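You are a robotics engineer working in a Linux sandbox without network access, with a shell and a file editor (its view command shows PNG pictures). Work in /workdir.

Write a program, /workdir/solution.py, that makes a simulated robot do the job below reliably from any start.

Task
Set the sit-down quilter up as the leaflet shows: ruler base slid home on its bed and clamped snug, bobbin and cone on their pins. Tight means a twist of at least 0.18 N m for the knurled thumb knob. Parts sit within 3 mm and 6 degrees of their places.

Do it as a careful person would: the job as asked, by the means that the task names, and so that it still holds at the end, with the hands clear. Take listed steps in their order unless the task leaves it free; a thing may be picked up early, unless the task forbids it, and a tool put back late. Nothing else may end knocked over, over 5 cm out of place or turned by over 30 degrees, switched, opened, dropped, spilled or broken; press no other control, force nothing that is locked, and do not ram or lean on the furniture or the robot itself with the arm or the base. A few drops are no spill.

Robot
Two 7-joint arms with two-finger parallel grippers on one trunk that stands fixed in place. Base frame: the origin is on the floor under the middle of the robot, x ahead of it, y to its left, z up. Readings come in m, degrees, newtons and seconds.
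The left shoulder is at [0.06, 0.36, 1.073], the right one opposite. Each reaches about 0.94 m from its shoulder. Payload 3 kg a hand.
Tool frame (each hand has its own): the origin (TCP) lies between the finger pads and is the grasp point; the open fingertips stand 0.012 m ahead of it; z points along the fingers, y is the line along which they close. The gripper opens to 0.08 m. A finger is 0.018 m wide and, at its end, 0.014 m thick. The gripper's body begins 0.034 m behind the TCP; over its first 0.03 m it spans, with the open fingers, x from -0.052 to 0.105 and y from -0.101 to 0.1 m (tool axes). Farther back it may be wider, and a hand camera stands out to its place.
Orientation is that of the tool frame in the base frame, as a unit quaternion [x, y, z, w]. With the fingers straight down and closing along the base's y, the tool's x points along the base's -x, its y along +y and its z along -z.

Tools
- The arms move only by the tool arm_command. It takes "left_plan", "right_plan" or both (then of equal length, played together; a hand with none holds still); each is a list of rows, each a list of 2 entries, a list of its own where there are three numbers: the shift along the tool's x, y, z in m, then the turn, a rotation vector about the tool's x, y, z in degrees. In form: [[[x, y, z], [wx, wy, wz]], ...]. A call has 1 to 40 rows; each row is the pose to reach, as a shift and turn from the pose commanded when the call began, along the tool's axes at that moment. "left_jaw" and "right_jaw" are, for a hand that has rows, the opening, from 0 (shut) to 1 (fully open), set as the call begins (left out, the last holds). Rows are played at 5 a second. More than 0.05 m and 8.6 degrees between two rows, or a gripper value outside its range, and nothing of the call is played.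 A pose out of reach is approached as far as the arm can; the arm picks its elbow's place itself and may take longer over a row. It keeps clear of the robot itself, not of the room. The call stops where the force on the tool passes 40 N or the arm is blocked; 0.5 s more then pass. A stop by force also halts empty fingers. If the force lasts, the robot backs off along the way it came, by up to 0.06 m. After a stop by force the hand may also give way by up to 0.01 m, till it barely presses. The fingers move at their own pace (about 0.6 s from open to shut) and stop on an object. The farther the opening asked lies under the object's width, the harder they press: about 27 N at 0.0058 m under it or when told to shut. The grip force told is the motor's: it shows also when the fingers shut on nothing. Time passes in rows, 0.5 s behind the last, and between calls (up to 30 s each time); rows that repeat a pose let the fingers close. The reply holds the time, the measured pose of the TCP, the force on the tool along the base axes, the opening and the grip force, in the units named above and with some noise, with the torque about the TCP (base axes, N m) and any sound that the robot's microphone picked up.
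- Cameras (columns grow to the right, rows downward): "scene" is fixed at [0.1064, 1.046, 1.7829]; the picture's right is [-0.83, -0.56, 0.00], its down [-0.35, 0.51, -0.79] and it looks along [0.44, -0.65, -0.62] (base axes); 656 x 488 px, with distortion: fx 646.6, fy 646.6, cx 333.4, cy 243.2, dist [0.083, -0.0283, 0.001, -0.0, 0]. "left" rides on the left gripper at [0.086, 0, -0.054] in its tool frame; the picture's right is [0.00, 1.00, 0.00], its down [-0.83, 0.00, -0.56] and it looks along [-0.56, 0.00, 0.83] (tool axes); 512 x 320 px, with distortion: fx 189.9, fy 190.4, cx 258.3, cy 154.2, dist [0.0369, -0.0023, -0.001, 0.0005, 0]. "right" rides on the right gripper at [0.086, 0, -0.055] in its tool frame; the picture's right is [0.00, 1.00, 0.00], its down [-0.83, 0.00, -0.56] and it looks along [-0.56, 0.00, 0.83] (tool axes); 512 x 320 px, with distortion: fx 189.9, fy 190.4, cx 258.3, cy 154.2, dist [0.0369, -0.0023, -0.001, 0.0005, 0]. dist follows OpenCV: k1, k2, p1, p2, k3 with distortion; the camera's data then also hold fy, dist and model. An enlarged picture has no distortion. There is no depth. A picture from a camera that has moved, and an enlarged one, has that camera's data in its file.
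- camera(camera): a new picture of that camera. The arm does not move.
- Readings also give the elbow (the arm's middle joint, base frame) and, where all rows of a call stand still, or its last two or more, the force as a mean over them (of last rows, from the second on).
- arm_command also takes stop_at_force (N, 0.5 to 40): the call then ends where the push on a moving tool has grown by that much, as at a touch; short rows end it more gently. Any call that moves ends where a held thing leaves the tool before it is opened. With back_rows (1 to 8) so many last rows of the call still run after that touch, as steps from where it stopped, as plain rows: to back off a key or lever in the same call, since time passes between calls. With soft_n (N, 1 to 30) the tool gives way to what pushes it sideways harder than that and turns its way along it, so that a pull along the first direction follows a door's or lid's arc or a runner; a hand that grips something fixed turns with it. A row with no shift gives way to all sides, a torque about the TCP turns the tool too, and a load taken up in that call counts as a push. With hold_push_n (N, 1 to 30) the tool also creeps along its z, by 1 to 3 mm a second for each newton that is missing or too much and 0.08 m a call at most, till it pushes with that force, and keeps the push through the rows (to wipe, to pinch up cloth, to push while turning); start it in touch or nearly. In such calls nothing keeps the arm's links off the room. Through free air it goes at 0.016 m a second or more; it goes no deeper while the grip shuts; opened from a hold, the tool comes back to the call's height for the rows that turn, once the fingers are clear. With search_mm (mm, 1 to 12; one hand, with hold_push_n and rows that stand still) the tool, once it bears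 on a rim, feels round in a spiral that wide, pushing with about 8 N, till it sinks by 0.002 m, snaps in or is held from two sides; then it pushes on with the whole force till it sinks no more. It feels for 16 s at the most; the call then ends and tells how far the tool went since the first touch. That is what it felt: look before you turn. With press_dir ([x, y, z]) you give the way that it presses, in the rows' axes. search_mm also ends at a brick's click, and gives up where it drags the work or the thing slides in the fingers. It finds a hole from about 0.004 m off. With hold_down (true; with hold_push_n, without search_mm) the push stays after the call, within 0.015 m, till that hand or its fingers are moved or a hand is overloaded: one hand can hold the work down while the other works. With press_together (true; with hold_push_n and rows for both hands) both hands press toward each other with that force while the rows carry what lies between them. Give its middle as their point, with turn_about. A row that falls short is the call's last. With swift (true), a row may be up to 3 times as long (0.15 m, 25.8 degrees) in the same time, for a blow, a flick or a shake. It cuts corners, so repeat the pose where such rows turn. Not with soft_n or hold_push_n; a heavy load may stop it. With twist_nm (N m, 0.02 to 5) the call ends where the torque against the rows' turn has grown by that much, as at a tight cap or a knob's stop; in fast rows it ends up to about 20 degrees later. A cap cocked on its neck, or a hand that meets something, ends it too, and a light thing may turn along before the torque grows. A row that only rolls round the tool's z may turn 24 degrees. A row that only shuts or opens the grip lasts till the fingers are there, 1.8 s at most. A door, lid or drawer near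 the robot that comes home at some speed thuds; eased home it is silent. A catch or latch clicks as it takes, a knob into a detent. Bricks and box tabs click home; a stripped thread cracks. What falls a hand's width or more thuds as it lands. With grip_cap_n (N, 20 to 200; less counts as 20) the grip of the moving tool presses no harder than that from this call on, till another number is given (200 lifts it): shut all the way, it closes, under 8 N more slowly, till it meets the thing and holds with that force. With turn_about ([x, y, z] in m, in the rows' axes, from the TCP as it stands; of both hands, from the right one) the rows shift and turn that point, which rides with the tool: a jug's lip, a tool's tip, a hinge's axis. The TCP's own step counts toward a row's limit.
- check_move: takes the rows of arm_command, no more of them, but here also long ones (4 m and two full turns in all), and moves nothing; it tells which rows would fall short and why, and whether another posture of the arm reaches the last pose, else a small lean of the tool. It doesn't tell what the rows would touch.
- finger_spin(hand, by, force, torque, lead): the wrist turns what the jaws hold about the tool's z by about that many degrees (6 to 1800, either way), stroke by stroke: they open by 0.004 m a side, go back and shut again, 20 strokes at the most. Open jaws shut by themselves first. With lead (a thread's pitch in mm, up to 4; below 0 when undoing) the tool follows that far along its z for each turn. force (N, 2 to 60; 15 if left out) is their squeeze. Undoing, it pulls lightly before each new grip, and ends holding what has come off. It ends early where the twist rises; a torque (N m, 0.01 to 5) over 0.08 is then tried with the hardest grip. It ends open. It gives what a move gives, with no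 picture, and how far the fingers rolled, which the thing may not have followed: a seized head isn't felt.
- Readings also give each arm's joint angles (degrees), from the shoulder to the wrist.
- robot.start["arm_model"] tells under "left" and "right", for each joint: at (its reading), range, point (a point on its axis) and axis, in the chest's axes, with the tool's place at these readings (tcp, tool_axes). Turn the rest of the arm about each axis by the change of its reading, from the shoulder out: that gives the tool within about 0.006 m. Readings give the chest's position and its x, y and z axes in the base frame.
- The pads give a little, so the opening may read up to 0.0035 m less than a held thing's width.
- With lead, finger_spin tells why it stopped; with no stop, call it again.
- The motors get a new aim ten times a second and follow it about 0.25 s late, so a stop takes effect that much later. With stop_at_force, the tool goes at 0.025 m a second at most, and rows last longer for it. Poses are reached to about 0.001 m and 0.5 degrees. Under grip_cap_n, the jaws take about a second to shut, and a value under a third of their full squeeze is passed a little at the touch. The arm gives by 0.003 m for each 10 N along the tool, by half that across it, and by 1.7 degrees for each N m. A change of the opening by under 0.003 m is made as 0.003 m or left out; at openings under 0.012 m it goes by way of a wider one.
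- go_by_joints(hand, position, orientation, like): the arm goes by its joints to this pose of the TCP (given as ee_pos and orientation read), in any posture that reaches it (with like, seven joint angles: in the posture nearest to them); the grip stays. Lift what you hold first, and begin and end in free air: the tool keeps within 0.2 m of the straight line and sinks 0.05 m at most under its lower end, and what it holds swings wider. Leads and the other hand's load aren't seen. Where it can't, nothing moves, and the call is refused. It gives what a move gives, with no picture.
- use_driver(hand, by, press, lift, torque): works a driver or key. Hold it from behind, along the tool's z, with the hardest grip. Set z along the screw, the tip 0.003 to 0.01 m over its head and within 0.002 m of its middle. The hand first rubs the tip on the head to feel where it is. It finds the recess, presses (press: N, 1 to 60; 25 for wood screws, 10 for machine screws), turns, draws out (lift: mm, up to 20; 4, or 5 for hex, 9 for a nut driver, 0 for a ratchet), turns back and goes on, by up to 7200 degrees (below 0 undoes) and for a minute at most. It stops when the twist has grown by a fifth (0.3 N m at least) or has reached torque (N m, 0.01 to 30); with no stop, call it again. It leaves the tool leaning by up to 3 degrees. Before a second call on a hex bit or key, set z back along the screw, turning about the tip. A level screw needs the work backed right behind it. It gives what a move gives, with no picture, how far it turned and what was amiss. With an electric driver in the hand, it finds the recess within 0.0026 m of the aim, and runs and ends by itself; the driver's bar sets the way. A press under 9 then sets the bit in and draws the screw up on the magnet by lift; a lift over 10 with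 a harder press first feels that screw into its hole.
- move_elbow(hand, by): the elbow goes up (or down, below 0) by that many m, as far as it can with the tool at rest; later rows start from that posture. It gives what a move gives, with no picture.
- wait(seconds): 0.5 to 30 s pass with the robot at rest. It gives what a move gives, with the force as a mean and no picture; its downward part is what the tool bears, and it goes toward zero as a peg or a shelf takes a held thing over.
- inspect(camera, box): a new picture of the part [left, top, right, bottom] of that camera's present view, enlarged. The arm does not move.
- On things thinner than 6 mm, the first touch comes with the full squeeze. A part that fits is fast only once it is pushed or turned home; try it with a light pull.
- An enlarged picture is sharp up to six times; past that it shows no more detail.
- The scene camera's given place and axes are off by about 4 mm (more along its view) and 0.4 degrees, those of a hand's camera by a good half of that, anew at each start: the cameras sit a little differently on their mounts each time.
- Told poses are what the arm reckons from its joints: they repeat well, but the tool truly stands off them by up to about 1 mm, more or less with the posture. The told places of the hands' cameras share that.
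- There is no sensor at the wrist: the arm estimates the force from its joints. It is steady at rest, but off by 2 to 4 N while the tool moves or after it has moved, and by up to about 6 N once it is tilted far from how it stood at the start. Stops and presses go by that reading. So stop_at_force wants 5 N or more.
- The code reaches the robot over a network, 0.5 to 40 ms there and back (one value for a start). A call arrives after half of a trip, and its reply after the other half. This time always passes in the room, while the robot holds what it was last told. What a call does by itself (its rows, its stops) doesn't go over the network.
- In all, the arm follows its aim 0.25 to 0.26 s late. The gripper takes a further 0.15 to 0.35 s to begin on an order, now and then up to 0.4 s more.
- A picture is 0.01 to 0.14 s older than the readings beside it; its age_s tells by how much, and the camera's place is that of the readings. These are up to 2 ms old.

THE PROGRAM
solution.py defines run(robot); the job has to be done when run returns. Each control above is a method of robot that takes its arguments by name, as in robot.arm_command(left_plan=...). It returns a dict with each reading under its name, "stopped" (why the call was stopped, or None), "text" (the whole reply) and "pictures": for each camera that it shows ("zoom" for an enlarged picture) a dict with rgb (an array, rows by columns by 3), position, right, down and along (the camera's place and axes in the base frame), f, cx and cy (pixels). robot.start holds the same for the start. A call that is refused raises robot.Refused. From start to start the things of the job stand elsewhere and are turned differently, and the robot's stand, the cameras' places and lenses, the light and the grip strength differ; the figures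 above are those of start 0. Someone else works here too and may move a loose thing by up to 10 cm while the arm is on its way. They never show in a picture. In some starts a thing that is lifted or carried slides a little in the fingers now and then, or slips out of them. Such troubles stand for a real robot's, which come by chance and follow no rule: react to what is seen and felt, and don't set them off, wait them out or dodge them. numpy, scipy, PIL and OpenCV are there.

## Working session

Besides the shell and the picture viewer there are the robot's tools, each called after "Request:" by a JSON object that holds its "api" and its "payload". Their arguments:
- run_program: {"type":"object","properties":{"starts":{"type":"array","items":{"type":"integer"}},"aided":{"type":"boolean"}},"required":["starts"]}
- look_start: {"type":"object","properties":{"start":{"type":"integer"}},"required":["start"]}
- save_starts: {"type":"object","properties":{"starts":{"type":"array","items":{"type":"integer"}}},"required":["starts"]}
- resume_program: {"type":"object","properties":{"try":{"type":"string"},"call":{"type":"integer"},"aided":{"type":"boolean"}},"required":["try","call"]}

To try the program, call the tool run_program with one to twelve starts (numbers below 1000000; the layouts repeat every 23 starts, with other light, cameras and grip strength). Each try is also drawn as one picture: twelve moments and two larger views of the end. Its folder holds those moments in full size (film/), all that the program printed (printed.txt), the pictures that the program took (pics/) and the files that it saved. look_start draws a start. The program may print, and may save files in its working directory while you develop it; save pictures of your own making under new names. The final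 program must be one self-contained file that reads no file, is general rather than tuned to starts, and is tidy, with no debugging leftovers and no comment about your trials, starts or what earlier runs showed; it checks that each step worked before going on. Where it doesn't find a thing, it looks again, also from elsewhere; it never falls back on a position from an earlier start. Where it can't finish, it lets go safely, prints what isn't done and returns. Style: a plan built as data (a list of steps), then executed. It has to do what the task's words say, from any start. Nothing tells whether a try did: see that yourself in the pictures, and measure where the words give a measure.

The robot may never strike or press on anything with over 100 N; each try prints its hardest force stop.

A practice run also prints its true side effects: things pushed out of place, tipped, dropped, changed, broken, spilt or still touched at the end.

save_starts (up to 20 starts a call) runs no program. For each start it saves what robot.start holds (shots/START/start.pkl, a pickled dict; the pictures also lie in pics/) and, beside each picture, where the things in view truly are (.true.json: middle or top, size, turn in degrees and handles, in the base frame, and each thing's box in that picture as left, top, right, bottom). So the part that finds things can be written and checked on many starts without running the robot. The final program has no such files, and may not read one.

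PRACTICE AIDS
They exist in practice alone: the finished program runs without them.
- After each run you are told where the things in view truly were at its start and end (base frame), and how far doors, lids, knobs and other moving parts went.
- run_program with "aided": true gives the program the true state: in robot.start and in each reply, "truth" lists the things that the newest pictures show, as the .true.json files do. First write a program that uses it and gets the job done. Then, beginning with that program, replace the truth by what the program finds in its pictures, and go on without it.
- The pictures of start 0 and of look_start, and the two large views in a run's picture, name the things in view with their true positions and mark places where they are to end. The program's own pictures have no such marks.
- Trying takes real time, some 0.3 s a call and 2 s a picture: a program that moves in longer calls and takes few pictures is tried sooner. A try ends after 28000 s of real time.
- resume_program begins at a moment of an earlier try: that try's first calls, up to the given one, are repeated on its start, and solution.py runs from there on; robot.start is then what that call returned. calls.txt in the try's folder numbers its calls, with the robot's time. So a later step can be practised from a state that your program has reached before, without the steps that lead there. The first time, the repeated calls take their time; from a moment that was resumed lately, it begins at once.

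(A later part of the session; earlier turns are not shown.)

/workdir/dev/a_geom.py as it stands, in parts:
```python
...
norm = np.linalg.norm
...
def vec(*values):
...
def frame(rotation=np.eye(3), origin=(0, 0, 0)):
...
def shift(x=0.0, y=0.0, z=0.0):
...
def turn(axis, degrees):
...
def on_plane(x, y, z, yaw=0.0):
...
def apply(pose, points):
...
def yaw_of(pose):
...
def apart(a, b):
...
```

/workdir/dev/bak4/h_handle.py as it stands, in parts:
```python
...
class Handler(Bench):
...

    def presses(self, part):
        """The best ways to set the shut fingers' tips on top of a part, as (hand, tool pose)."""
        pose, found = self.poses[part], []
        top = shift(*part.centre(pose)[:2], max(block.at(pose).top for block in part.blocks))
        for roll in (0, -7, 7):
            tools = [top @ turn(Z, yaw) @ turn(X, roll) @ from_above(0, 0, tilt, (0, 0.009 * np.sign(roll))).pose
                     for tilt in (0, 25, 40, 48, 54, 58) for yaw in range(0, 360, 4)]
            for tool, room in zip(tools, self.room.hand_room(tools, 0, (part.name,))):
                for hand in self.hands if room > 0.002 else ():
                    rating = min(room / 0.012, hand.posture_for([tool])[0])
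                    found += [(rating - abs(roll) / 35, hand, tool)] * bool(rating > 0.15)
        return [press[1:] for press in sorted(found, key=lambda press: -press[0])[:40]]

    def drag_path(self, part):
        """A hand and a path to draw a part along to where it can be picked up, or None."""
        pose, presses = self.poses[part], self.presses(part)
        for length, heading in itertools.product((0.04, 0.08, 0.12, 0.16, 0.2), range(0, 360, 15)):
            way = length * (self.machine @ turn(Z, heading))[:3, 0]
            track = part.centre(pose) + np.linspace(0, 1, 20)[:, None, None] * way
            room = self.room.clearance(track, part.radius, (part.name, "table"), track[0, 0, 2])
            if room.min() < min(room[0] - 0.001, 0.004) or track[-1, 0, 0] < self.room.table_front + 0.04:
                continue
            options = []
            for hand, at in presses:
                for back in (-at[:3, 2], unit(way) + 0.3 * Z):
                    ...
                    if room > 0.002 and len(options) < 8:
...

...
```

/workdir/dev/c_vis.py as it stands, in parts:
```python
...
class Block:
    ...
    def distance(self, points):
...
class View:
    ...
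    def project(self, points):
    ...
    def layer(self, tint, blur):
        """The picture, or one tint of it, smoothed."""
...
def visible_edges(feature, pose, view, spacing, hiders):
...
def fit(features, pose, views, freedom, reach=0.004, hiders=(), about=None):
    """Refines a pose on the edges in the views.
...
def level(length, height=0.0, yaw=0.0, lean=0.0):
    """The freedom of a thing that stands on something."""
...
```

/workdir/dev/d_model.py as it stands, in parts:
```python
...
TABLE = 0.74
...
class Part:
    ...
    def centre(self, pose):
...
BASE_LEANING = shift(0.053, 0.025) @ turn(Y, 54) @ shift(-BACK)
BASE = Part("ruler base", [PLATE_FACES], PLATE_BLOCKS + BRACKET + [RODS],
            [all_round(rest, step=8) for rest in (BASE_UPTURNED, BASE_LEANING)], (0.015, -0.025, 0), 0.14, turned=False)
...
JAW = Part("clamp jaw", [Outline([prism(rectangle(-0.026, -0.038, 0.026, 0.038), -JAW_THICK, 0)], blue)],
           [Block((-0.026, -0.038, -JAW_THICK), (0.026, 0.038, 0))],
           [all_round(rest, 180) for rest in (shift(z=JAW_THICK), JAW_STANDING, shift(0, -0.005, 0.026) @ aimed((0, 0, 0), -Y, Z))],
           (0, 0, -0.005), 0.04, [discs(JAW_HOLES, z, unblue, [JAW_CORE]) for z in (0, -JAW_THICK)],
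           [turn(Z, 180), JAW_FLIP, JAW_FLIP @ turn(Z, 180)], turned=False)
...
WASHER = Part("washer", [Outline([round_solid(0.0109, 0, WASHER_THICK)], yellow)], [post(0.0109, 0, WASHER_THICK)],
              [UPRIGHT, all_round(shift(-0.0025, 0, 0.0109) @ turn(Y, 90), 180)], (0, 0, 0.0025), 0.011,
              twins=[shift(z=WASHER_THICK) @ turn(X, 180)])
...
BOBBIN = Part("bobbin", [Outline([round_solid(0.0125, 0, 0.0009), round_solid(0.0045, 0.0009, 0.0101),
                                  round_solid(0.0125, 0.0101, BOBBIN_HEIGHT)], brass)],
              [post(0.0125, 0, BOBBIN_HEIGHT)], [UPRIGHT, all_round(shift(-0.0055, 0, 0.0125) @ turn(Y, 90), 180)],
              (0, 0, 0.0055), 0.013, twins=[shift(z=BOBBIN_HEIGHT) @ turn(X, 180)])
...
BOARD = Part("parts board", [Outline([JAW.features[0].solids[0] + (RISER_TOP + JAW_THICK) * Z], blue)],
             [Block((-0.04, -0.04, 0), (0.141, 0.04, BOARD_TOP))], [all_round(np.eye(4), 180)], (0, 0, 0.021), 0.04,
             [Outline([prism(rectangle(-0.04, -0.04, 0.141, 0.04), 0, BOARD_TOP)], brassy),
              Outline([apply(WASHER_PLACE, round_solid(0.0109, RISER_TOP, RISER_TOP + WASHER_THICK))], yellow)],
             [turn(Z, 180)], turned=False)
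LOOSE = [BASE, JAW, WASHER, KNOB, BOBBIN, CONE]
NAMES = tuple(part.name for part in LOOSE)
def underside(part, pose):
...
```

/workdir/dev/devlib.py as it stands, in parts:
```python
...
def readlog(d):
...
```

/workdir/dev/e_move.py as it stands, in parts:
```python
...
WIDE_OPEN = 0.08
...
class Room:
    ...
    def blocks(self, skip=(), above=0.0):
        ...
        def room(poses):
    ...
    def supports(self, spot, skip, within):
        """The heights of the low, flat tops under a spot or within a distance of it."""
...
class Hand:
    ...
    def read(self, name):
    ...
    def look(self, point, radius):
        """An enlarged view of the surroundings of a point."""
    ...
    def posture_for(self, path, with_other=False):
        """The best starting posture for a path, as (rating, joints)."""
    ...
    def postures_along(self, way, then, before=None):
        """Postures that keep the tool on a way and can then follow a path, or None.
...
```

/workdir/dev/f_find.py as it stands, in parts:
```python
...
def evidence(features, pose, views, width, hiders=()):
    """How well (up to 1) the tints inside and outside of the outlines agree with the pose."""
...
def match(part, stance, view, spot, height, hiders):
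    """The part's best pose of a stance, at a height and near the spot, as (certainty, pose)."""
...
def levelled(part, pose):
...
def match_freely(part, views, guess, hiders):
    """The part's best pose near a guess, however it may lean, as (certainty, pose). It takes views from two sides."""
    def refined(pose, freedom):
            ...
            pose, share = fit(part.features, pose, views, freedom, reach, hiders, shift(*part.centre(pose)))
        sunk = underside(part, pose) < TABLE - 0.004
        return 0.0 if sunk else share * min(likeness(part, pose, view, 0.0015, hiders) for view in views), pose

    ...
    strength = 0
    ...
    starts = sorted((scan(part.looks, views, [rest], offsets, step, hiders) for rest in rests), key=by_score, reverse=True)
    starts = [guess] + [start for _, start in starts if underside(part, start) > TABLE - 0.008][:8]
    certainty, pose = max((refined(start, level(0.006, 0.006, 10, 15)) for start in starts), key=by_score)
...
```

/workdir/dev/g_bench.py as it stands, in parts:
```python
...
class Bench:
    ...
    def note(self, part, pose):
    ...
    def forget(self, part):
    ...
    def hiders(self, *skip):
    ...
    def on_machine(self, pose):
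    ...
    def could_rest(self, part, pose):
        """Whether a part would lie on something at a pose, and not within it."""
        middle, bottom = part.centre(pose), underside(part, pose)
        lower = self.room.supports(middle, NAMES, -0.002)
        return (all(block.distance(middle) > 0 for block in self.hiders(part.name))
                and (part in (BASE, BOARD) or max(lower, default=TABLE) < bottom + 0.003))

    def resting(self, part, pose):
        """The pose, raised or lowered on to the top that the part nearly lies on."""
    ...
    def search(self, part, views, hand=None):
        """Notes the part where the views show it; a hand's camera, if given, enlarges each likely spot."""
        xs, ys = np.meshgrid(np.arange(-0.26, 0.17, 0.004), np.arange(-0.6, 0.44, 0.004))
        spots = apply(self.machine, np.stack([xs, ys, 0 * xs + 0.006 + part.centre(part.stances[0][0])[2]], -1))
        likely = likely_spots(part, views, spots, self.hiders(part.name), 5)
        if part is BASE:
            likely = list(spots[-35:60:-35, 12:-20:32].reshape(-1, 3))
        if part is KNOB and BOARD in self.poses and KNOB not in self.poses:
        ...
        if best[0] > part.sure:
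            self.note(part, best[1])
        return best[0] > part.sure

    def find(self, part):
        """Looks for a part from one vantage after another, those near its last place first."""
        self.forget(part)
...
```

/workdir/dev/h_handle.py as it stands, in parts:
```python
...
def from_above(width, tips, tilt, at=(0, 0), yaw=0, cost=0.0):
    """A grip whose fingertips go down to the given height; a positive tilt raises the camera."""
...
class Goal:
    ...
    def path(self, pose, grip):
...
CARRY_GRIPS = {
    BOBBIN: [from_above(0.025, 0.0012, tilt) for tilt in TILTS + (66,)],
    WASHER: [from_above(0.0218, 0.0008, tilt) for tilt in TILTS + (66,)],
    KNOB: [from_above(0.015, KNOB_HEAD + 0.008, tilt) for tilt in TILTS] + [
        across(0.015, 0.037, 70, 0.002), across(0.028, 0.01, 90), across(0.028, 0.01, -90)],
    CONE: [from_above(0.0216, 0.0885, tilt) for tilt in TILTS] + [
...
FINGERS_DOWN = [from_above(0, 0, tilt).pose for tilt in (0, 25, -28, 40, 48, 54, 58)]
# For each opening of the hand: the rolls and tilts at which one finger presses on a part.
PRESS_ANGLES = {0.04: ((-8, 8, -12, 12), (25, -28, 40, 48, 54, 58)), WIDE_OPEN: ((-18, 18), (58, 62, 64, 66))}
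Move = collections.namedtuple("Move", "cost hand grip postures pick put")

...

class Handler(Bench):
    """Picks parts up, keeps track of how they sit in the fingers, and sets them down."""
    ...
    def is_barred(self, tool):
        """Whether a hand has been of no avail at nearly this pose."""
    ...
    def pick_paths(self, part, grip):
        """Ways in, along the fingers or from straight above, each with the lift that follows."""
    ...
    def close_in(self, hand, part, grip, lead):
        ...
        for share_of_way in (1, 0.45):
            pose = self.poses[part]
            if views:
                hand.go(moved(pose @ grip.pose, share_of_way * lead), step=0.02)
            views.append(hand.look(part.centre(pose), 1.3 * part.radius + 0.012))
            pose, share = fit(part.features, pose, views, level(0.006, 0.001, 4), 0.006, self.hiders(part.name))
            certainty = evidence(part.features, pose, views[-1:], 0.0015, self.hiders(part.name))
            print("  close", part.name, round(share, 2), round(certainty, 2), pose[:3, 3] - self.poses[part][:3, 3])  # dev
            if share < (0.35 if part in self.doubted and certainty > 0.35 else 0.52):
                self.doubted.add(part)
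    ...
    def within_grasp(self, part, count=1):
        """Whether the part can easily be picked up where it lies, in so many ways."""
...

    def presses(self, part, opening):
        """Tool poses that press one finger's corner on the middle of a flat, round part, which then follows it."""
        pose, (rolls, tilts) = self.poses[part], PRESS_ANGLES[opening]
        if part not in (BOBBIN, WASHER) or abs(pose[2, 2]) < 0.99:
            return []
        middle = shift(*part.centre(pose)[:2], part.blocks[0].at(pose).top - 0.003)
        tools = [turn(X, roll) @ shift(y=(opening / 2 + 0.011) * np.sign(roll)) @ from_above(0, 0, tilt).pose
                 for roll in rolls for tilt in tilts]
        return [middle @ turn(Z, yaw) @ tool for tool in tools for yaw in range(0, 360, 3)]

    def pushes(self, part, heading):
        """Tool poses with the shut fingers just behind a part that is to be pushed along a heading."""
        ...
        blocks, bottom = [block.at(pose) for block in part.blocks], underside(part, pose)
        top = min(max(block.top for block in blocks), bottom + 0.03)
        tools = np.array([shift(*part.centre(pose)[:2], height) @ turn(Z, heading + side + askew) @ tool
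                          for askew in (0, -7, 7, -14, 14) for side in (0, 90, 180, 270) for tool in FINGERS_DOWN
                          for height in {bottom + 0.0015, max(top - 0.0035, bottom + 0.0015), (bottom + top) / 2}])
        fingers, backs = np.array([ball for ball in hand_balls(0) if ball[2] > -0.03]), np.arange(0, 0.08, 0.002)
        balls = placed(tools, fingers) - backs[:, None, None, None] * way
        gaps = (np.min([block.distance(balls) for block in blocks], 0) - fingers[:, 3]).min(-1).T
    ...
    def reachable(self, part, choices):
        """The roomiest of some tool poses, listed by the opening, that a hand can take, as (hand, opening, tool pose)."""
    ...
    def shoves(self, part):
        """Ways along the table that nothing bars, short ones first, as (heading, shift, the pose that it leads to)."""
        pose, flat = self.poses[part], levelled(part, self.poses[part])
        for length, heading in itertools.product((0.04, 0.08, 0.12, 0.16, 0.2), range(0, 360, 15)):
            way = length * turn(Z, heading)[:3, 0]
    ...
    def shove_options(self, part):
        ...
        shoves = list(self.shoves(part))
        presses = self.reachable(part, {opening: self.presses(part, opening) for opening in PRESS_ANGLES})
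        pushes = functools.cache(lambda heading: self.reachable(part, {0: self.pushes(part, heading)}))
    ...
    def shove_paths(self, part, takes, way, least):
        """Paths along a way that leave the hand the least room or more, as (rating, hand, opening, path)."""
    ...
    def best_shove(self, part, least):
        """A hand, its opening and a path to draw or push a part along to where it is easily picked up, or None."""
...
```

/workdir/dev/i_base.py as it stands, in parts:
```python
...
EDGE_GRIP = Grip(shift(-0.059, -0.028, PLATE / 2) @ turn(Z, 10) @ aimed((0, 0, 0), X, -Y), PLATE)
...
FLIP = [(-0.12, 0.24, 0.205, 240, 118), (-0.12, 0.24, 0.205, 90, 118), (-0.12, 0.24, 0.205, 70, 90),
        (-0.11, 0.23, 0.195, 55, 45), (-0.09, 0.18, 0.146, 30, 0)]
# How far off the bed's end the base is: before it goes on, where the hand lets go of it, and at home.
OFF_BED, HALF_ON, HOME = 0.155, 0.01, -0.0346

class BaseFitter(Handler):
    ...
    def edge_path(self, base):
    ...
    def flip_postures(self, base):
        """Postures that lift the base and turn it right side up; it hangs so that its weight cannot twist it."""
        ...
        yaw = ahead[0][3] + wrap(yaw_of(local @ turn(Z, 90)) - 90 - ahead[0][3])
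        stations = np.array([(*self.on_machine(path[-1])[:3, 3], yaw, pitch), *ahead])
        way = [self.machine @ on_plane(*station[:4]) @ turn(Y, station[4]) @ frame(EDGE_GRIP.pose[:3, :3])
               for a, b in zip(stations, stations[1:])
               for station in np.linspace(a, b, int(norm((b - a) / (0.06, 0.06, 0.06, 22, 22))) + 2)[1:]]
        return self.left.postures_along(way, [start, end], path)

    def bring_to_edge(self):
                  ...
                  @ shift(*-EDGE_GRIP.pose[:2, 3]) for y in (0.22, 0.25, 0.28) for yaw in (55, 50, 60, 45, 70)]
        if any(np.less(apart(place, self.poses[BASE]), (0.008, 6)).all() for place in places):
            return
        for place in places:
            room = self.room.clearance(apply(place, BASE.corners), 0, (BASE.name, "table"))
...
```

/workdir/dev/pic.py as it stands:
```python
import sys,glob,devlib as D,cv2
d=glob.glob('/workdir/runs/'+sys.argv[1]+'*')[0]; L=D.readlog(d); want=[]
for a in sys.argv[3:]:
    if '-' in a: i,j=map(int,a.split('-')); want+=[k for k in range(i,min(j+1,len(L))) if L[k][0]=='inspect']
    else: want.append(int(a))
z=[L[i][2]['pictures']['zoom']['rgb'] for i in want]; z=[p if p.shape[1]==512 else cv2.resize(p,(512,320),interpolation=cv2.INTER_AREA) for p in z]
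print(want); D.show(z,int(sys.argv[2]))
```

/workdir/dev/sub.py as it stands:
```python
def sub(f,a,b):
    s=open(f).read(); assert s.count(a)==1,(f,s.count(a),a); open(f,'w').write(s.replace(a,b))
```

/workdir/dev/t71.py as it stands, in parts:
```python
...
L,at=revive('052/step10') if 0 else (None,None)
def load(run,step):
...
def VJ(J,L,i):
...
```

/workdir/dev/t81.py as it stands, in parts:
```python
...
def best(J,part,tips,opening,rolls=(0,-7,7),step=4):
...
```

```bash
cd /workdir/dev; grep -n -E "^\[(80[0-9]|81[0-9])\]|match cone|examined cone" ../runs/063_start34/trace.txt | cut -c1-110 | tail -n +1 | awk 'NR>3 && NR<60'; python3 pic.py 063_start34 3 802-820
```

```text
1056:[803] arm r6 t1445 [0.7401,-0.3694,0.9374] F[-0.23,-0.87,0.41] M[0.15,0.04,0.0] g0.032/0.0 q[4,31,-5,95,3
1057:[804] go_ r0 t1446 [0.5839,-0.309,1.0326] F[-0.3,-0.4,1.2] M[0.05,-0.1,0.1] g0.032/0.0 q[8,4,-2,118,1,67,
1058:[805] arm r3 t1448 [0.5838,-0.3088,1.0321] F[-0.34,-0.28,1.08] M[0.06,-0.06,0.08] g0.08/0.1 q[8,4,-2,118,
1059:    match cone [ 0.741 -0.37   0.788] 0.74 0.0
1060:    match cone [ 0.741 -0.37   0.788] 0.74 0.05
1061:    match cone [ 0.773 -0.422  0.794] 0.74 0.04
1062:    match cone [ 0.773 -0.422  0.794] 0.74 0.6
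1063:    match cone [ 0.66  -0.03   0.794] 0.74 0.0
1064:    match cone [ 0.66  -0.03   0.794] 0.748 0.0
1065:    match cone [ 0.66  -0.03   0.794] 0.74 0.0
1066:    match cone [ 0.66  -0.03   0.794] 0.748 0.0
1067:    match cone [0.624 0.039 0.794] 0.74 0.0
1068:    match cone [0.624 0.039 0.794] 0.748 0.0
1069:    match cone [0.624 0.039 0.794] 0.74 0.0
1070:    match cone [0.624 0.039 0.794] 0.748 0.0
1071:    match cone [ 0.619 -0.077  0.794] 0.74 0.0
1072:    match cone [ 0.619 -0.077  0.794] 0.74 0.0
1073:    match cone [ 0.658 -0.334  0.794] 0.74 0.05
1074:    match cone [ 0.658 -0.334  0.794] 0.74 0.0
1075:[815] go_ r0 t1452 [0.7139,-0.3309,1.0881] F[-1.3,0.0,-0.5] M[0.05,-0.15,-0.01] g0.08/0.0 q[4,25,-1,80,-2
1076:[816] go_ r0 t1454 [0.7829,-0.3688,1.1128] F[-1.6,0.0,-0.3] M[0.05,-0.2,0.08] g0.08/0.1 q[0,46,1,42,-5,10
1077:[817] arm r3 t1455 [0.7826,-0.3687,1.113] F[0.4,-0.96,0.98] M[0.15,0.0,0.09] g0.08/0.1 q[0,46,1,42,-5,100
1078:    match cone [ 0.741 -0.37   0.788] 0.74 0.0
1079:    match cone [ 0.741 -0.37   0.788] 0.74 0.0
1080:    match cone [ 0.793 -0.426  0.794] 0.74 0.12
1081:    match cone [ 0.793 -0.426  0.794] 0.74 0.79
1082:    match cone [0.648 0.039 0.794] 0.74 0.0
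1083:    match cone [0.648 0.039 0.794] 0.748 0.0
1084:    match cone [0.648 0.039 0.794] 0.74 0.0
1085:    match cone [0.648 0.039 0.794] 0.748 0.0
1086:    match cone [ 0.639 -0.081  0.794] 0.74 0.0
1087:    match cone [ 0.639 -0.081  0.794] 0.74 0.0
1088:    match cone [ 0.683 -0.098  0.794] 0.74 0.0
1089:    match cone [ 0.683 -0.098  0.794] 0.74 0.09
1090:    match cone [ 0.518 -0.253  0.794] 0.74 0.0
1091:    match cone [ 0.518 -0.253  0.794] 0.74 0.0
1099:    match cone [ 0.607 -0.045  0.794] 0.74 0.0
1100:    match cone [ 0.607 -0.045  0.794] 0.74 0.08
1101:    match cone [0.64  0.003 0.794] 0.74 0.0
1102:    match cone [0.64  0.003 0.794] 0.748 0.0
1103:    match cone [0.64  0.003 0.794] 0.74 0.0
1104:    match cone [0.64  0.003 0.794] 0.748 0.0
1105:    match cone [0.95  0.397 0.794] 0.74 0.0
1106:    match cone [0.95  0.397 0.794] 0.74 0.0
1107:    match cone [0.612 0.059 0.794] 0.74 0.0
1108:    match cone [0.612 0.059 0.794] 0.748 0.0
1109:    match cone [0.612 0.059 0.794] 0.74 0.0
1110:    match cone [0.612 0.059 0.794] 0.748 0.0
1117:    match cone [0.688 0.122 0.794] 0.74 0.0
1118:    match cone [0.688 0.122 0.794] 0.748 0.0
1119:    match cone [0.688 0.122 0.794] 0.756 0.0
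1120:    match cone [0.688 0.122 0.794] 0.74 0.0
1121:    match cone [0.688 0.122 0.794] 0.748 0.03
1122:    match cone [0.688 0.122 0.794] 0.756 0.04
1123:    match cone [0.949 0.253 0.794] 0.74 0.0
1124:    match cone [0.949 0.253 0.794] 0.74 0.0
[806, 807, 808, 809, 810, 811, 812, 813, 814, 818, 819, 820]
```

```bash
cd /workdir/dev; cat > e1.py <<'E'
from sub import *
sub('f_find.py','sunk = underside(part, pose) < TABLE - 0.004','sunk = underside(part, pose) < TABLE - 0.006')
sub('f_find.py','if underside(part, start) > TABLE - 0.008]','if underside(part, start) > TABLE - 0.01]')
sub('g_bench.py','max(lower, default=TABLE) < bottom + 0.003','max(lower, default=TABLE) < bottom + 0.005')
E
python3 e1.py; grep -n -E "examined" -B4 ../runs/063_start27/trace.txt | grep -E "^\S+\[|examined" | cut -c1-90 | head -8;  grep -n -E "examined washer" -B4 ../runs/063_start42/trace.txt | cut -c1-90 | head -8; python3 - <<'E'
import sys; sys.path.insert(0,'.')
import devlib as D
for run,a,b in (('063_start27',330,360),('063_start42',461,490)):
    L=D.readlog('/workdir/runs/'+run); print([(i,L[i][0][:4]) for i in range(a,b)])
E
```

```text
433-[355] go_ r0 t537 [0.6222,-0.0312,0.8392] F[3.1,-1.4,1.3] M[-0.01,0.46,0.15] g0.0799/0
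434-[356] go_ r0 t538 [0.6223,-0.0336,0.8392] F[1.4,1.4,-1.2] M[-0.27,0.2,-0.06] g0.0799/0
435-[357] go_ r0 t540 [0.618,-0.0387,0.8389] F[3.4,0.4,0.4] M[-0.04,0.44,-0.1] g0.0799/0.1
436-[358] arm r3 t541 [0.618,-0.039,0.8389] F[3.62,0.07,0.6] M[-0.07,0.48,-0.11] g0.0799/0
437:  examined clamp jaw 0.8 [ 0.677 -0.036  0.752] 9 0.0
472-[379] go_ r0 t562 [0.6183,-0.0313,0.8334] F[3.1,1.1,-0.7] M[-0.13,0.26,0.01] g0.0799/0
473-[380] go_ r0 t564 [0.6181,-0.0347,0.8327] F[1.1,-1.3,1.0] M[0.01,0.29,0.13] g0.0799/0.
474-[381] go_ r0 t566 [0.618,-0.0389,0.8396] F[3.5,1.0,-0.4] M[-0.21,0.22,-0.12] g0.0799/0
632-    match washer [0.698 0.243 0.748] 0.756 0.05
633-[491] arm r5 t714 [0.6491,-0.0325,0.8541] F[-1.32,-0.89,0.95] M[0.18,-0.06,0.02] g0.08
634-[493] go_ r0 t715 [0.642,0.0205,0.8382] F[-1.4,0.7,0.1] M[-0.09,-0.14,0.25] g0.08/0.1 
635-[494] arm r3 t716 [0.642,0.0207,0.8375] F[-1.62,0.87,0.1] M[-0.06,-0.12,0.28] g0.08/0.
636:  examined washer 0.89 [ 0.666 -0.032  0.751] 2 0.0
--
668-    match washer [0.769 0.031 0.748] 0.758 0.0
669-[507] arm r5 t744 [0.6486,-0.0312,0.8544] F[-0.49,-0.34,1.6] M[0.26,0.14,0.25] g0.08/0
[(330, 'arm_'), (331, 'arm_'), (332, 'arm_'), (333, 'arm_'), (334, 'go_b'), (335, 'go_b'), (336, 'go_b'), (337, 'go_b'), (338, 'arm_'), (339, 'insp'), (340, 'insp'), (341, 'insp'), (342, 'insp'), (343, 'insp'), (344, 'insp'), (345, 'insp'), (346, 'insp'), (347, 'insp'), (348, 'go_b'), (349, 'go_b'), (350, 'go_b'), (351, 'go_b'), (352, 'go_b'), (353, 'arm_'), (354, 'insp'), (355, 'go_b'), (356, 'go_b'), (357, 'go_b'), (358, 'arm_'), (359, 'insp')]
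[(461, 'arm_'), (462, 'arm_'), (463, 'arm_'), (464, 'arm_'), (465, 'go_b'), (466, 'go_b'), (467, 'go_b'), (468, 'go_b'), (469, 'arm_'), (470, 'insp'), (471, 'insp'), (472, 'insp'), (473, 'insp'), (474, 'insp'), (475, 'insp'), (476, 'go_b'), (477, 'go_b'), (478, 'arm_'), (479, 'go_b'), (480, 'go_b'), (481, 'arm_'), (482, 'insp'), (483, 'insp'), (484, 'insp'), (485, 'insp'), (486, 'insp'), (487, 'insp'), (488, 'insp'), (489, 'insp')]
```

```bash
cd /workdir/dev; cat > t121.py <<'E'
exec(open('t71.py').read())
import pickle
out={}; ims=[]
for run,step,part,ks,p,wide in (('063_start27',4,JAW,(354,359),(0.677,-0.036,0.752),339),('063_start42',5,WASHER,(492,495),(0.666,-0.032,0.751),470)):
    L=D.readlog('/workdir/runs/'+run); J=load(run,step)
    vs=[VJ(J,L,k) for k in ks]
    c,pose=match_freely(part,vs,shift(*p)@shift(*-part.middle),J.hiders(part.name)); pose=J.resting(part,pose)
    print(run,c,J.on_machine(pose).round(3)); out[run]=(step,part.name,pose)
    print({q.name:J.on_machine(P)[:3,3].round(3) for q,P in J.poses.items()})
    ims+=[VJ(J,L,wide).rgb.astype(np.uint8)]+[v.rgb.astype(np.uint8) for v in vs]
pickle.dump(out,open('c63.pkl','wb')); D.show(ims,3,'a')
E
python3 t121.py
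```

```text
063_start27 0.7968068037630391 [[-0.898 -0.439 -0.011 -0.106]
 [ 0.435 -0.885 -0.164 -0.147]
 [ 0.062 -0.152  0.986  0.017]
 [ 0.     0.     0.     1.   ]]
{'parts board': array([-0.099,  0.007, -0.   ]), 'clamp jaw': array([-0.063, -0.491,  0.01 ]), 'ruler base': array([ 0.001, -0.035,  0.14 ]), 'cone': array([-0.197, -0.498, -0.   ]), 'washer': array([-0.106, -0.06 ,  0.016]), 'knob': array([-0.239, -0.013,  0.014]), 'bobbin': array([-0.223, -0.101,  0.   ])}
063_start42 0.8944984160766202 [[ 0.036 -0.071  0.997 -0.165]
 [-0.02   0.997  0.072 -0.192]
 [-0.999 -0.023  0.035  0.011]
 [ 0.     0.     0.     1.   ]]
{'parts board': array([-0.159,  0.054, -0.   ]), 'clamp jaw': array([-0.051, -0.088,  0.097]), 'ruler base': array([ 0.   , -0.035,  0.14 ]), 'cone': array([ 0.014, -0.479, -0.   ]), 'washer': array([-0.152, -0.013,  0.016]), 'knob': array([-0.239, -0.159,  0.014]), 'bobbin': array([-0.179, -0.459, -0.   ])}
```

View /workdir/pics/a.png

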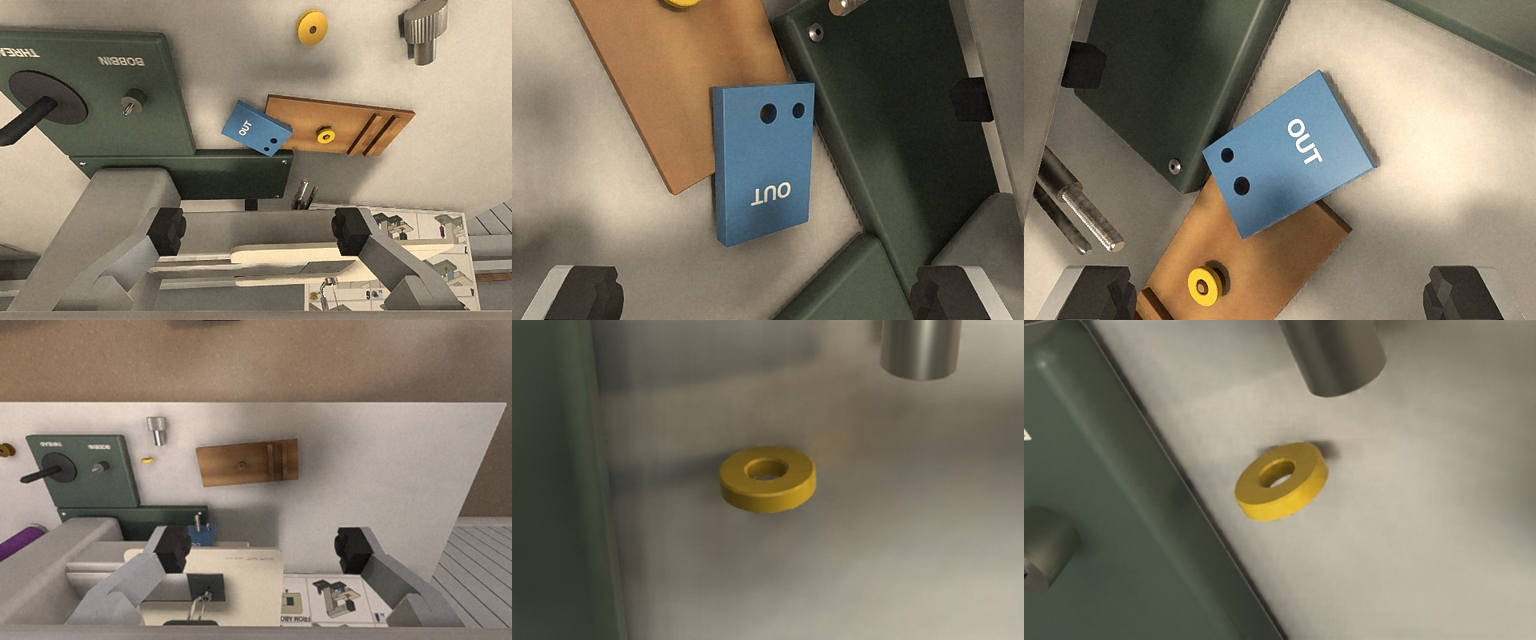

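```bash
cd /workdir/dev; cat > t122.py <<'E'
exec(open('t71.py').read())
import pickle
out=pickle.load(open('c63.pkl','rb'))
for run,(step,name,pose) in out.items():
    if len(sys.argv)>1 and sys.argv[1] not in run: continue
    part=[p for p in LOOSE if p.name==name][0]; J=load(run,step); J.note(part,pose); t=time.time()
    print(run,'picks',[len(J.pick_paths(part,g)) for g in CARRY_GRIPS[part]], 'within',J.within_grasp(part))
    sh=list(J.shoves(part)); print('shoves',[(h,round(norm(w),2)) for h,w,_ in sh])
    for h in sorted({h for h,_,_ in sh}):
        P=J.pushes(part,h); takes=J.reachable(part,{0:P})
        ways=[(w,e) for hh,w,e in sh if hh==h]
        res=[]
        for w,e in ways[:3]:
            n=len(list(itertools.islice(J.shove_paths(part,takes,w,-0.001),8))); J.note(part,e); ok=J.within_grasp(part,6); J.note(part,pose); res.append((n,ok))
        print(h,len(P),len(takes),res)
    print(time.time()-t)
E
python3 t122.py; sed -n '/def hand_balls/,/^$/p' b_kin.py
```

```text
063_start27 picks [0, 0, 0, 0, 0, 0, 0, 0, 0, 0, 0, 0, 0, 0, 0, 0, 0, 0, 0, 0, 0, 0, 0, 0, 0, 0, 0, 0, 0, 0, 0, 0, 0, 0, 0, 0, 0, 0, 0, 0] within False
shoves [(195, np.float64(0.08)), (150, np.float64(0.12))]
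150 280 0 [(0, True)]
195 280 0 [(0, True)]
0.2818481922149658
063_start42 picks [0, 0, 0, 0, 0, 0, 0, 0, 2] within True
shoves [(0, np.float64(0.04)), (15, np.float64(0.04)), (30, np.float64(0.04)), (45, np.float64(0.04)), (180, np.float64(0.04)), (195, np.float64(0.04)), (210, np.float64(0.04)), (330, np.float64(0.04)), (345, np.float64(0.04)), (0, np.float64(0.08)), (15, np.float64(0.08)), (30, np.float64(0.08)), (45, np.float64(0.08)), (345, np.float64(0.08)), (45, np.float64(0.12))]
0 393 12 [(6, False), (0, False)]
15 395 12 [(0, False), (0, False)]
30 399 12 [(8, False), (0, False)]
45 400 12 [(8, False), (0, False), (0, False)]
180 395 12 [(8, False)]
195 397 12 [(8, False)]
210 399 12 [(8, False)]
330 399 12 [(8, False)]
345 399 12 [(8, False), (6, False)]
4.093003749847412
def hand_balls(opening):
    """Balls (centre in the tool frame, radius) that cover a hand."""
    balls = [(0, y, z, r) for y in np.linspace(-0.082, 0.082, 11)
             for z, r in ((-0.053, 0.021), (-0.069, 0.021), (-0.085, 0.021))]
    balls += [(0, 0, -0.115, 0.034), (0, 0, -0.14, 0.045)]
    balls += [(-0.04, y, z, 0.0135) for y in (-0.006, 0.006) for z in (-0.052, -0.072)]
    balls += [(0.082, y, -0.072, 0.012) for y in (-0.011, 0.011)]
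    balls += [(0.0905, 0, -0.061, 0.021), (0.065, 0, -0.075, 0.011), (0.048, 0, -0.084, 0.011),
              (0.03, 0, -0.093, 0.011)]
    for side in (-1, 1):
        y = opening / 2
        balls += [(0, side * 0.045, -0.125, 0.03), (0, side * 0.07, -0.12, 0.022), (0, side * 0.09, -0.11, 0.012)]
        balls += [(x, side * (y + 0.007), z, 0.0068) for x in (-0.003, 0.003) for z in (0.0052, -0.003)]
        balls += [(0, side * (y + 0.012), -0.015, 0.009), (0, side * (y + 0.016), -0.028, 0.011)]
    return np.array(balls)
```

```bash
cd /workdir/dev; cat > e1.py <<'E'
from sub import *
sub('i_base.py','''        if any(np.less(apart(place, self.poses[BASE]), (0.008, 6)).all() for place in places):
            return
''','''        there = any(np.less(apart(place, self.poses[BASE]), (0.004, 6)).all() for place in places)
        if there and not self.is_barred(self.poses[BASE] @ EDGE_GRIP.pose):
            return
''')
sub('g_bench.py','''        lower = self.room.supports(middle, NAMES, -0.002)
        return (all(block.distance(middle) > 0 for block in self.hiders(part.name))
                and (part in (BASE, BOARD) or max(lower, default=TABLE) < bottom + 0.005))
''','''        if any(block.distance(middle) < 0 for block in self.hiders(part.name)):
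            return False
        if part in (BASE, BOARD):
            return all(block.distance(apply(pose, part.corners)).min() > -0.004 for block in self.room.things["machine"])
        return max(self.room.supports(middle, NAMES, -0.002), default=TABLE) < bottom + 0.005
''')
sub('g_bench.py','''likely = list(spots[-35:60:-35, 12:-20:32].reshape(-1, 3))''','''likely = list(spots[[225, 190, 155, 255, 120, 85], 12:-20:32].reshape(-1, 3))''')
sub('h_handle.py','''        pose, (rolls, tilts) = self.poses[part], PRESS_ANGLES[opening]
        if part not in (BOBBIN, WASHER) or abs(pose[2, 2]) < 0.99:
            return []
        middle = shift(*part.centre(pose)[:2], part.blocks[0].at(pose).top - 0.003)
        tools = [turn(X, roll) @ shift(y=(opening / 2 + 0.011) * np.sign(roll)) @ from_above(0, 0, tilt).pose
                 for roll in rolls for tilt in tilts]
        return [middle @ turn(Z, yaw) @ tool for tool in tools for yaw in range(0, 360, 3)]
''','''        pose = self.poses[part]
        if part not in PRESSES or abs(pose[2, 2]) < (0.99 if part.turned else 0.93):
            return {}
        middle = shift(*part.centre(pose) + (part.blocks[0].half[2] - 0.003) * Z)
        return {opening: [middle @ turn(Z, yaw) @ turn(X, roll) @ shift(y=(opening / 2 + 0.011) * np.sign(roll))
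                          @ from_above(0, 0, tilt).pose for roll in rolls for tilt in tilts for yaw in range(0, 360, 3)]
                for opening, rolls, tilts in PRESSES[part]}
''')
sub('h_handle.py','''    def presses(self, part, opening):
        """Tool poses that press one finger's corner on the middle of a flat, round part, which then follows it."""''','''    def presses(self, part):
        """Tool poses, listed by the opening, that press on the middle of a flat part, which then follows the hand."""''')
sub('h_handle.py','''{opening: self.presses(part, opening) for opening in PRESS_ANGLES}''','self.presses(part)')
sub('h_handle.py','''# For each opening of the hand: the rolls and tilts at which one finger presses on a part.
PRESS_ANGLES = {0.04: ((-8, 8, -12, 12), (25, -28, 40, 48, 54, 58)), WIDE_OPEN: ((-18, 18), (58, 62, 64, 66))}
''','''# The openings, rolls and tilts with which the fingers press on a part: one of them on a round part, both on the jaw.
ONE_FINGER = [(0.04, (-8, 8, -12, 12), (25, -28, 40, 48, 54, 58)), (WIDE_OPEN, (-18, 18), (58, 62, 64, 66))]
PRESSES = {BOBBIN: ONE_FINGER, WASHER: ONE_FINGER, JAW: [(0, (0,), (0, 25, -28, 40, 48, 54))]}
''')
sub('h_handle.py','''        top = min(max(block.top for block in blocks), bottom + 0.03)
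        tools = np.array([shift(*part.centre(pose)[:2], height) @ turn(Z, heading + side + askew) @ tool
                          for askew in (0, -7, 7, -14, 14) for side in (0, 90, 180, 270) for tool in FINGERS_DOWN
                          for height in {bottom + 0.0015, max(top - 0.0035, bottom + 0.0015), (bottom + top) / 2}])
''','''        top = min(max(block.top for block in blocks), bottom + 0.03)
        heights = {bottom + 0.0015, max(top - 0.0035, bottom + 0.0015), (bottom + top) / 2}
        tools = np.array([shift(*part.centre(pose)[:2], height) @ turn(Z, heading + side + askew) @ tool
                          for askew in (0, -7, 7, -14, 14) for side in (0, 90, 180, 270) for tool in FINGERS_DOWN
                          for height in ([top - 0.006] if on_its_rim(part, pose) else heights)])
''')
sub('h_handle.py','''        pose, flat = self.poses[part], levelled(part, self.poses[part])
''','''        pose = self.poses[part]
        flat = shift(*part.centre(pose)) if on_its_rim(part, pose) else levelled(part, pose)
''')
sub('h_handle.py','''class Handler(Bench):''','''def on_its_rim(part, pose):
    """Whether a disc stands on its rim, so that a push at its top lays it flat."""
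    return part in (BOBBIN, WASHER) and abs(pose[2, 2]) < 0.4


class Handler(Bench):''')
E
python3 e1.py; cat > t123.py <<'E'
exec(open('t71.py').read())
import pickle
out=pickle.load(open('c63.pkl','rb'))
for run,(step,name,pose) in out.items():
    part=[p for p in LOOSE if p.name==name][0]; J=load(run,step); J.note(part,pose); t=time.time()
    r=J.best_shove(part,0.002) or J.best_shove(part,-0.001); print(run,r and J.on_machine(r[2][2]).round(3),time.time()-t)
run='063_start29'; L=D.readlog('/workdir/runs/'+run); J=load(run,2)
print([(i,L[i][0][:4]) for i in range(195,240)])
for ks in ((205,206,207),):
    J.forget(BASE); t=time.time(); print(J.search(BASE,[VJ(J,L,k) for k in ks]),J.on_machine(J.poses[BASE]).round(3),time.time()-t)
    print(J.flip_postures(J.poses[BASE]) is not None)
E
python3 t123.py 2>&1 | grep -v "match.* 0.[012]"
```

```text
drag clamp jaw [('left', 0, 0.5)] [-0.1   0.06  0.  ] 0.002
063_start27 [[ 0.391  0.746  0.538 -0.11 ]
 [ 0.439 -0.666  0.604 -0.15 ]
 [ 0.809  0.    -0.588  0.029]
 [ 0.     0.     0.     1.   ]] 0.5438182353973389
drag washer [('left', 0, 0.55)] [0.04 0.   0.  ] 0.002
063_start42 [[-0.883 -0.002  0.469 -0.178]
 [-0.002  1.     0.001 -0.192]
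 [-0.469 -0.    -0.883  0.031]
 [ 0.     0.     0.     1.   ]] 0.3423950672149658
[(195, 'go_b'), (196, 'go_b'), (197, 'go_b'), (198, 'go_b'), (199, 'go_b'), (200, 'arm_'), (201, 'arm_'), (202, 'go_b'), (203, 'go_b'), (204, 'arm_'), (205, 'insp'), (206, 'insp'), (207, 'insp'), (208, 'go_b'), (209, 'arm_'), (210, 'insp'), (211, 'insp'), (212, 'insp'), (213, 'go_b'), (214, 'go_b'), (215, 'go_b'), (216, 'arm_'), (217, 'insp'), (218, 'insp'), (219, 'insp'), (220, 'go_b'), (221, 'go_b'), (222, 'arm_'), (223, 'go_b'), (224, 'go_b'), (225, 'arm_'), (226, 'insp'), (227, 'insp'), (228, 'insp'), (229, 'go_b'), (230, 'go_b'), (231, 'arm_'), (232, 'go_b'), (233, 'go_b'), (234, 'arm_'), (235, 'insp'), (236, 'insp'), (237, 'insp'), (238, 'go_b'), (239, 'go_b')]
    match ruler base [0.696 0.408 0.752] 0.74 0.33
    match ruler base [ 0.697 -0.012  0.752] 0.74 0.34
False [[ 0.93  -0.367 -0.    -0.055]
 [-0.367 -0.93  -0.     0.234]
 [-0.     0.    -1.     0.006]
 [ 0.     0.     0.     1.   ]] 9.707279920578003
False
```

```bash
cd /workdir/dev; cat > t124.py <<'E'
exec(open('t71.py').read())
run='063_start29'; L=D.readlog('/workdir/runs/'+run); J=load(run,2)
vs=[VJ(J,L,k) for k in (205,206,207,210)]; hid=J.hiders(BASE.name)
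for v in vs:
    c,pose=match(BASE,BASE.stances[1],v,vec(0.725,0.50,0.79),TABLE,hid)
    print(c,None if pose is None else (J.on_machine(pose)[:3,3].round(3),BASE.centre(pose).round(3),yaw_of(pose@turn(Z,90))-90))
    if pose is not None and c>0.1:
        print(fit(BASE.features,pose,[v],level(0.01,0.0002,6),0.006,hid)[1],evidence(BASE.features,pose,[v],0.005,hid),J.could_rest(BASE,pose)); P=pose
ims=[]
for v in (vs[0],vs[3]):
    l=v.layer(cream,1.5); l=np.clip((l-np.median(l))*600+128,0,255).astype(np.uint8); ims.append(np.dstack([l]*3))
    im=v.rgb.astype(np.uint8).copy()
    p,n=visible_edges(BASE.features[0],P,v,5,hid)
    for u in v.project(apply(P,p)): cv2.circle(im,tuple(np.round(u).astype(int)),1,(255,0,0),-1)
    ims.append(im)
D.show(ims,2,'a')
E
python3 t124.py
```

```text
0.37971164561052456 (array([-0.041,  0.355,  0.085]), array([0.713, 0.464, 0.813]), np.float64(-113.57186987544132))
0.8030609 0.49964720283458436 True
0.3327186740541961 (array([-0.042,  0.355,  0.085]), array([0.712, 0.465, 0.813]), np.float64(-114.26278722591233))
0.6574403 0.4567874272664388 True
0.25812378848686807 (array([-0.042,  0.356,  0.085]), array([0.712, 0.465, 0.813]), np.float64(-113.49460719227494))
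0.5742432 0.4427151107788086 True
0.7095721414646495 (array([-0.042,  0.354,  0.085]), array([0.712, 0.464, 0.813]), np.float64(-113.0930557285831))
0.9316494 0.7697031432093836 True
```

View /workdir/pics/a.png

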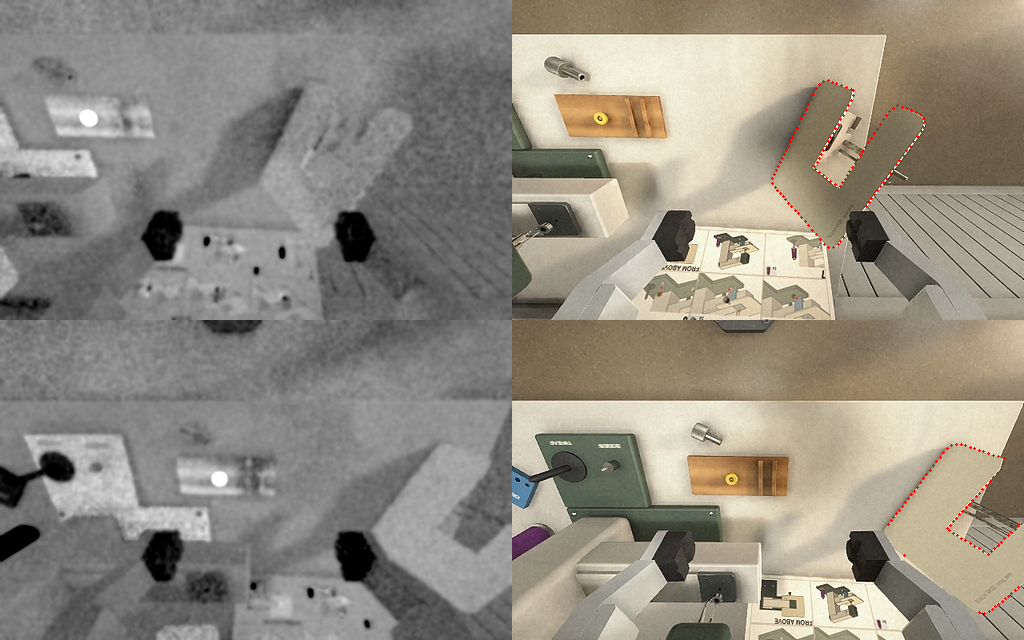

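```bash
cd /workdir/dev; cat > e1.py <<'E'
from sub import *
sub('g_bench.py','''            self.note(part, best[1])
        return best[0] > part.sure
''','''            self.note(part, best[1])
        elif part is BASE and part in self.poses and best[0] > 0.3:
            self.poses[part] = best[1]
        return best[0] > part.sure
''')
sub('g_bench.py','''        """Notes the part where the views show it; a hand's camera, if given, enlarges each likely spot."""''',
'''        """Notes the part where the views show it; a hand's camera, if given, enlarges each likely spot.

        A part that may lean is examined from two sides. A doubtful base is kept in mind for the next look.
        """''')
E
python3 e1.py; cat > t125.py <<'E'
exec(open('t71.py').read())
run='063_start29'; L=D.readlog('/workdir/runs/'+run); J=load(run,2)
for ks in ((205,206,207),(210,211,212)):
    J.forget(BASE); t=time.time(); print(J.search(BASE,[VJ(J,L,k) for k in ks]),J.on_machine(J.poses[BASE]).round(3),time.time()-t)
print(J.flip_postures(J.poses[BASE]) is not None, J.left.posture_for(J.edge_path(J.poses[BASE]))[0])
for y in (0.2,0.3,0.36):
  print(y,[(yaw,int(J.flip_postures(J.machine@on_plane(-0.08,y,0,yaw)@BASE_LEANING) is not None)) for yaw in range(-180,180,30)])
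E
python3 t125.py 2>&1 | grep -v "match.* 0.[012]"
```

```text
    match ruler base [0.696 0.408 0.752] 0.74 0.33
    match ruler base [ 0.697 -0.012  0.752] 0.74 0.34
False [[-0.242  0.911 -0.333 -0.042]
 [-0.536 -0.411 -0.737  0.355]
 [-0.809 -0.     0.588  0.085]
 [ 0.     0.     0.     1.   ]] 9.035054445266724
    match ruler base [0.712 0.465 0.813] 0.74 0.67
True [[-0.231  0.92  -0.318 -0.042]
 [-0.541 -0.393 -0.744  0.354]
 [-0.809 -0.     0.588  0.085]
 [ 0.     0.     0.     1.   ]] 1.0286865234375
False 1.0
0.2 [(-180, 0), (-150, 0), (-120, 0), (-90, 0), (-60, 0), (-30, 1), (0, 1), (30, 1), (60, 1), (90, 0), (120, 0), (150, 0)]
0.3 [(-180, 0), (-150, 0), (-120, 0), (-90, 0), (-60, 0), (-30, 1), (0, 1), (30, 1), (60, 1), (90, 1), (120, 1), (150, 0)]
0.36 [(-180, 0), (-150, 0), (-120, 0), (-90, 0), (-60, 0), (-30, 1), (0, 1), (30, 1), (60, 1), (90, 1), (120, 1), (150, 0)]
```

```bash
cd /workdir/dev; cat > e1.py <<'E'
from sub import *
sub('i_base.py','''        stations = np.array([(*self.on_machine(path[-1])[:3, 3], yaw, pitch), *ahead])
        way = [self.machine @ on_plane(*station[:4]) @ turn(Y, station[4]) @ frame(EDGE_GRIP.pose[:3, :3])
               for a, b in zip(stations, stations[1:])
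               for station in np.linspace(a, b, int(norm((b - a) / (0.06, 0.06, 0.06, 22, 22))) + 2)[1:]]
        return self.left.postures_along(way, [start, end], path)
''','''        here, height = self.on_machine(path[-1])[:3, 3], FLIP[0][2]
        for route in ([(*here, yaw, pitch), *ahead],
                      [(*here, yaw % 360, pitch), (*here[:2], height, yaw % 360, 100), *FLIP[1:], ahead[-1]]):
            way = [self.machine @ on_plane(*station[:4]) @ turn(Y, station[4]) @ frame(EDGE_GRIP.pose[:3, :3])
                   for a, b in zip(route, route[1:])
                   for station in np.linspace(a, b, int(norm(np.subtract(b, a) / FLIP_STEP)) + 2)[1:]]
            postures = self.left.postures_along(way, [start, end], path)
            if postures is not None:
                return postures
        return None
''')
sub('i_base.py','''        (-0.11, 0.23, 0.195, 55, 45), (-0.09, 0.18, 0.146, 30, 0)]
''','''        (-0.11, 0.23, 0.195, 55, 45), (-0.09, 0.18, 0.146, 30, 0)]
FLIP_STEP = 0.06, 0.06, 0.06, 22, 22
''')
E
python3 e1.py; cat > t125.py <<'E'
exec(open('t71.py').read())
run='063_start29'; J=load(run,2); J.forget(BASE)
P=J.machine@on_plane(0,0,0,-113)@BASE_LEANING; P[:2,3]=apply(J.machine,(-0.042,0.354,0))[:2]
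print(J.flip_postures(P) is not None, J.on_machine(J.edge_path(P)[1]).round(3))
for y in (0.2,0.3,0.36):
  print(y,[(yaw,int(J.flip_postures(J.machine@on_plane(-0.08,y,0,yaw)@BASE_LEANING) is not None)) for yaw in range(-180,180,30)])
E
python3 t125.py
```

```text
True [[-0.946  0.316 -0.066 -0.055]
 [ 0.291  0.745 -0.601  0.395]
 [-0.14  -0.588 -0.797  0.134]
 [ 0.     0.     0.     1.   ]]
0.2 [(-180, 0), (-150, 1), (-120, 1), (-90, 1), (-60, 1), (-30, 1), (0, 1), (30, 1), (60, 1), (90, 0), (120, 0), (150, 0)]
0.3 [(-180, 0), (-150, 0), (-120, 1), (-90, 1), (-60, 1), (-30, 1), (0, 1), (30, 1), (60, 1), (90, 1), (120, 1), (150, 0)]
0.36 [(-180, 0), (-150, 0), (-120, 1), (-90, 1), (-60, 1), (-30, 1), (0, 1), (30, 1), (60, 1), (90, 1), (120, 1), (150, 0)]
```

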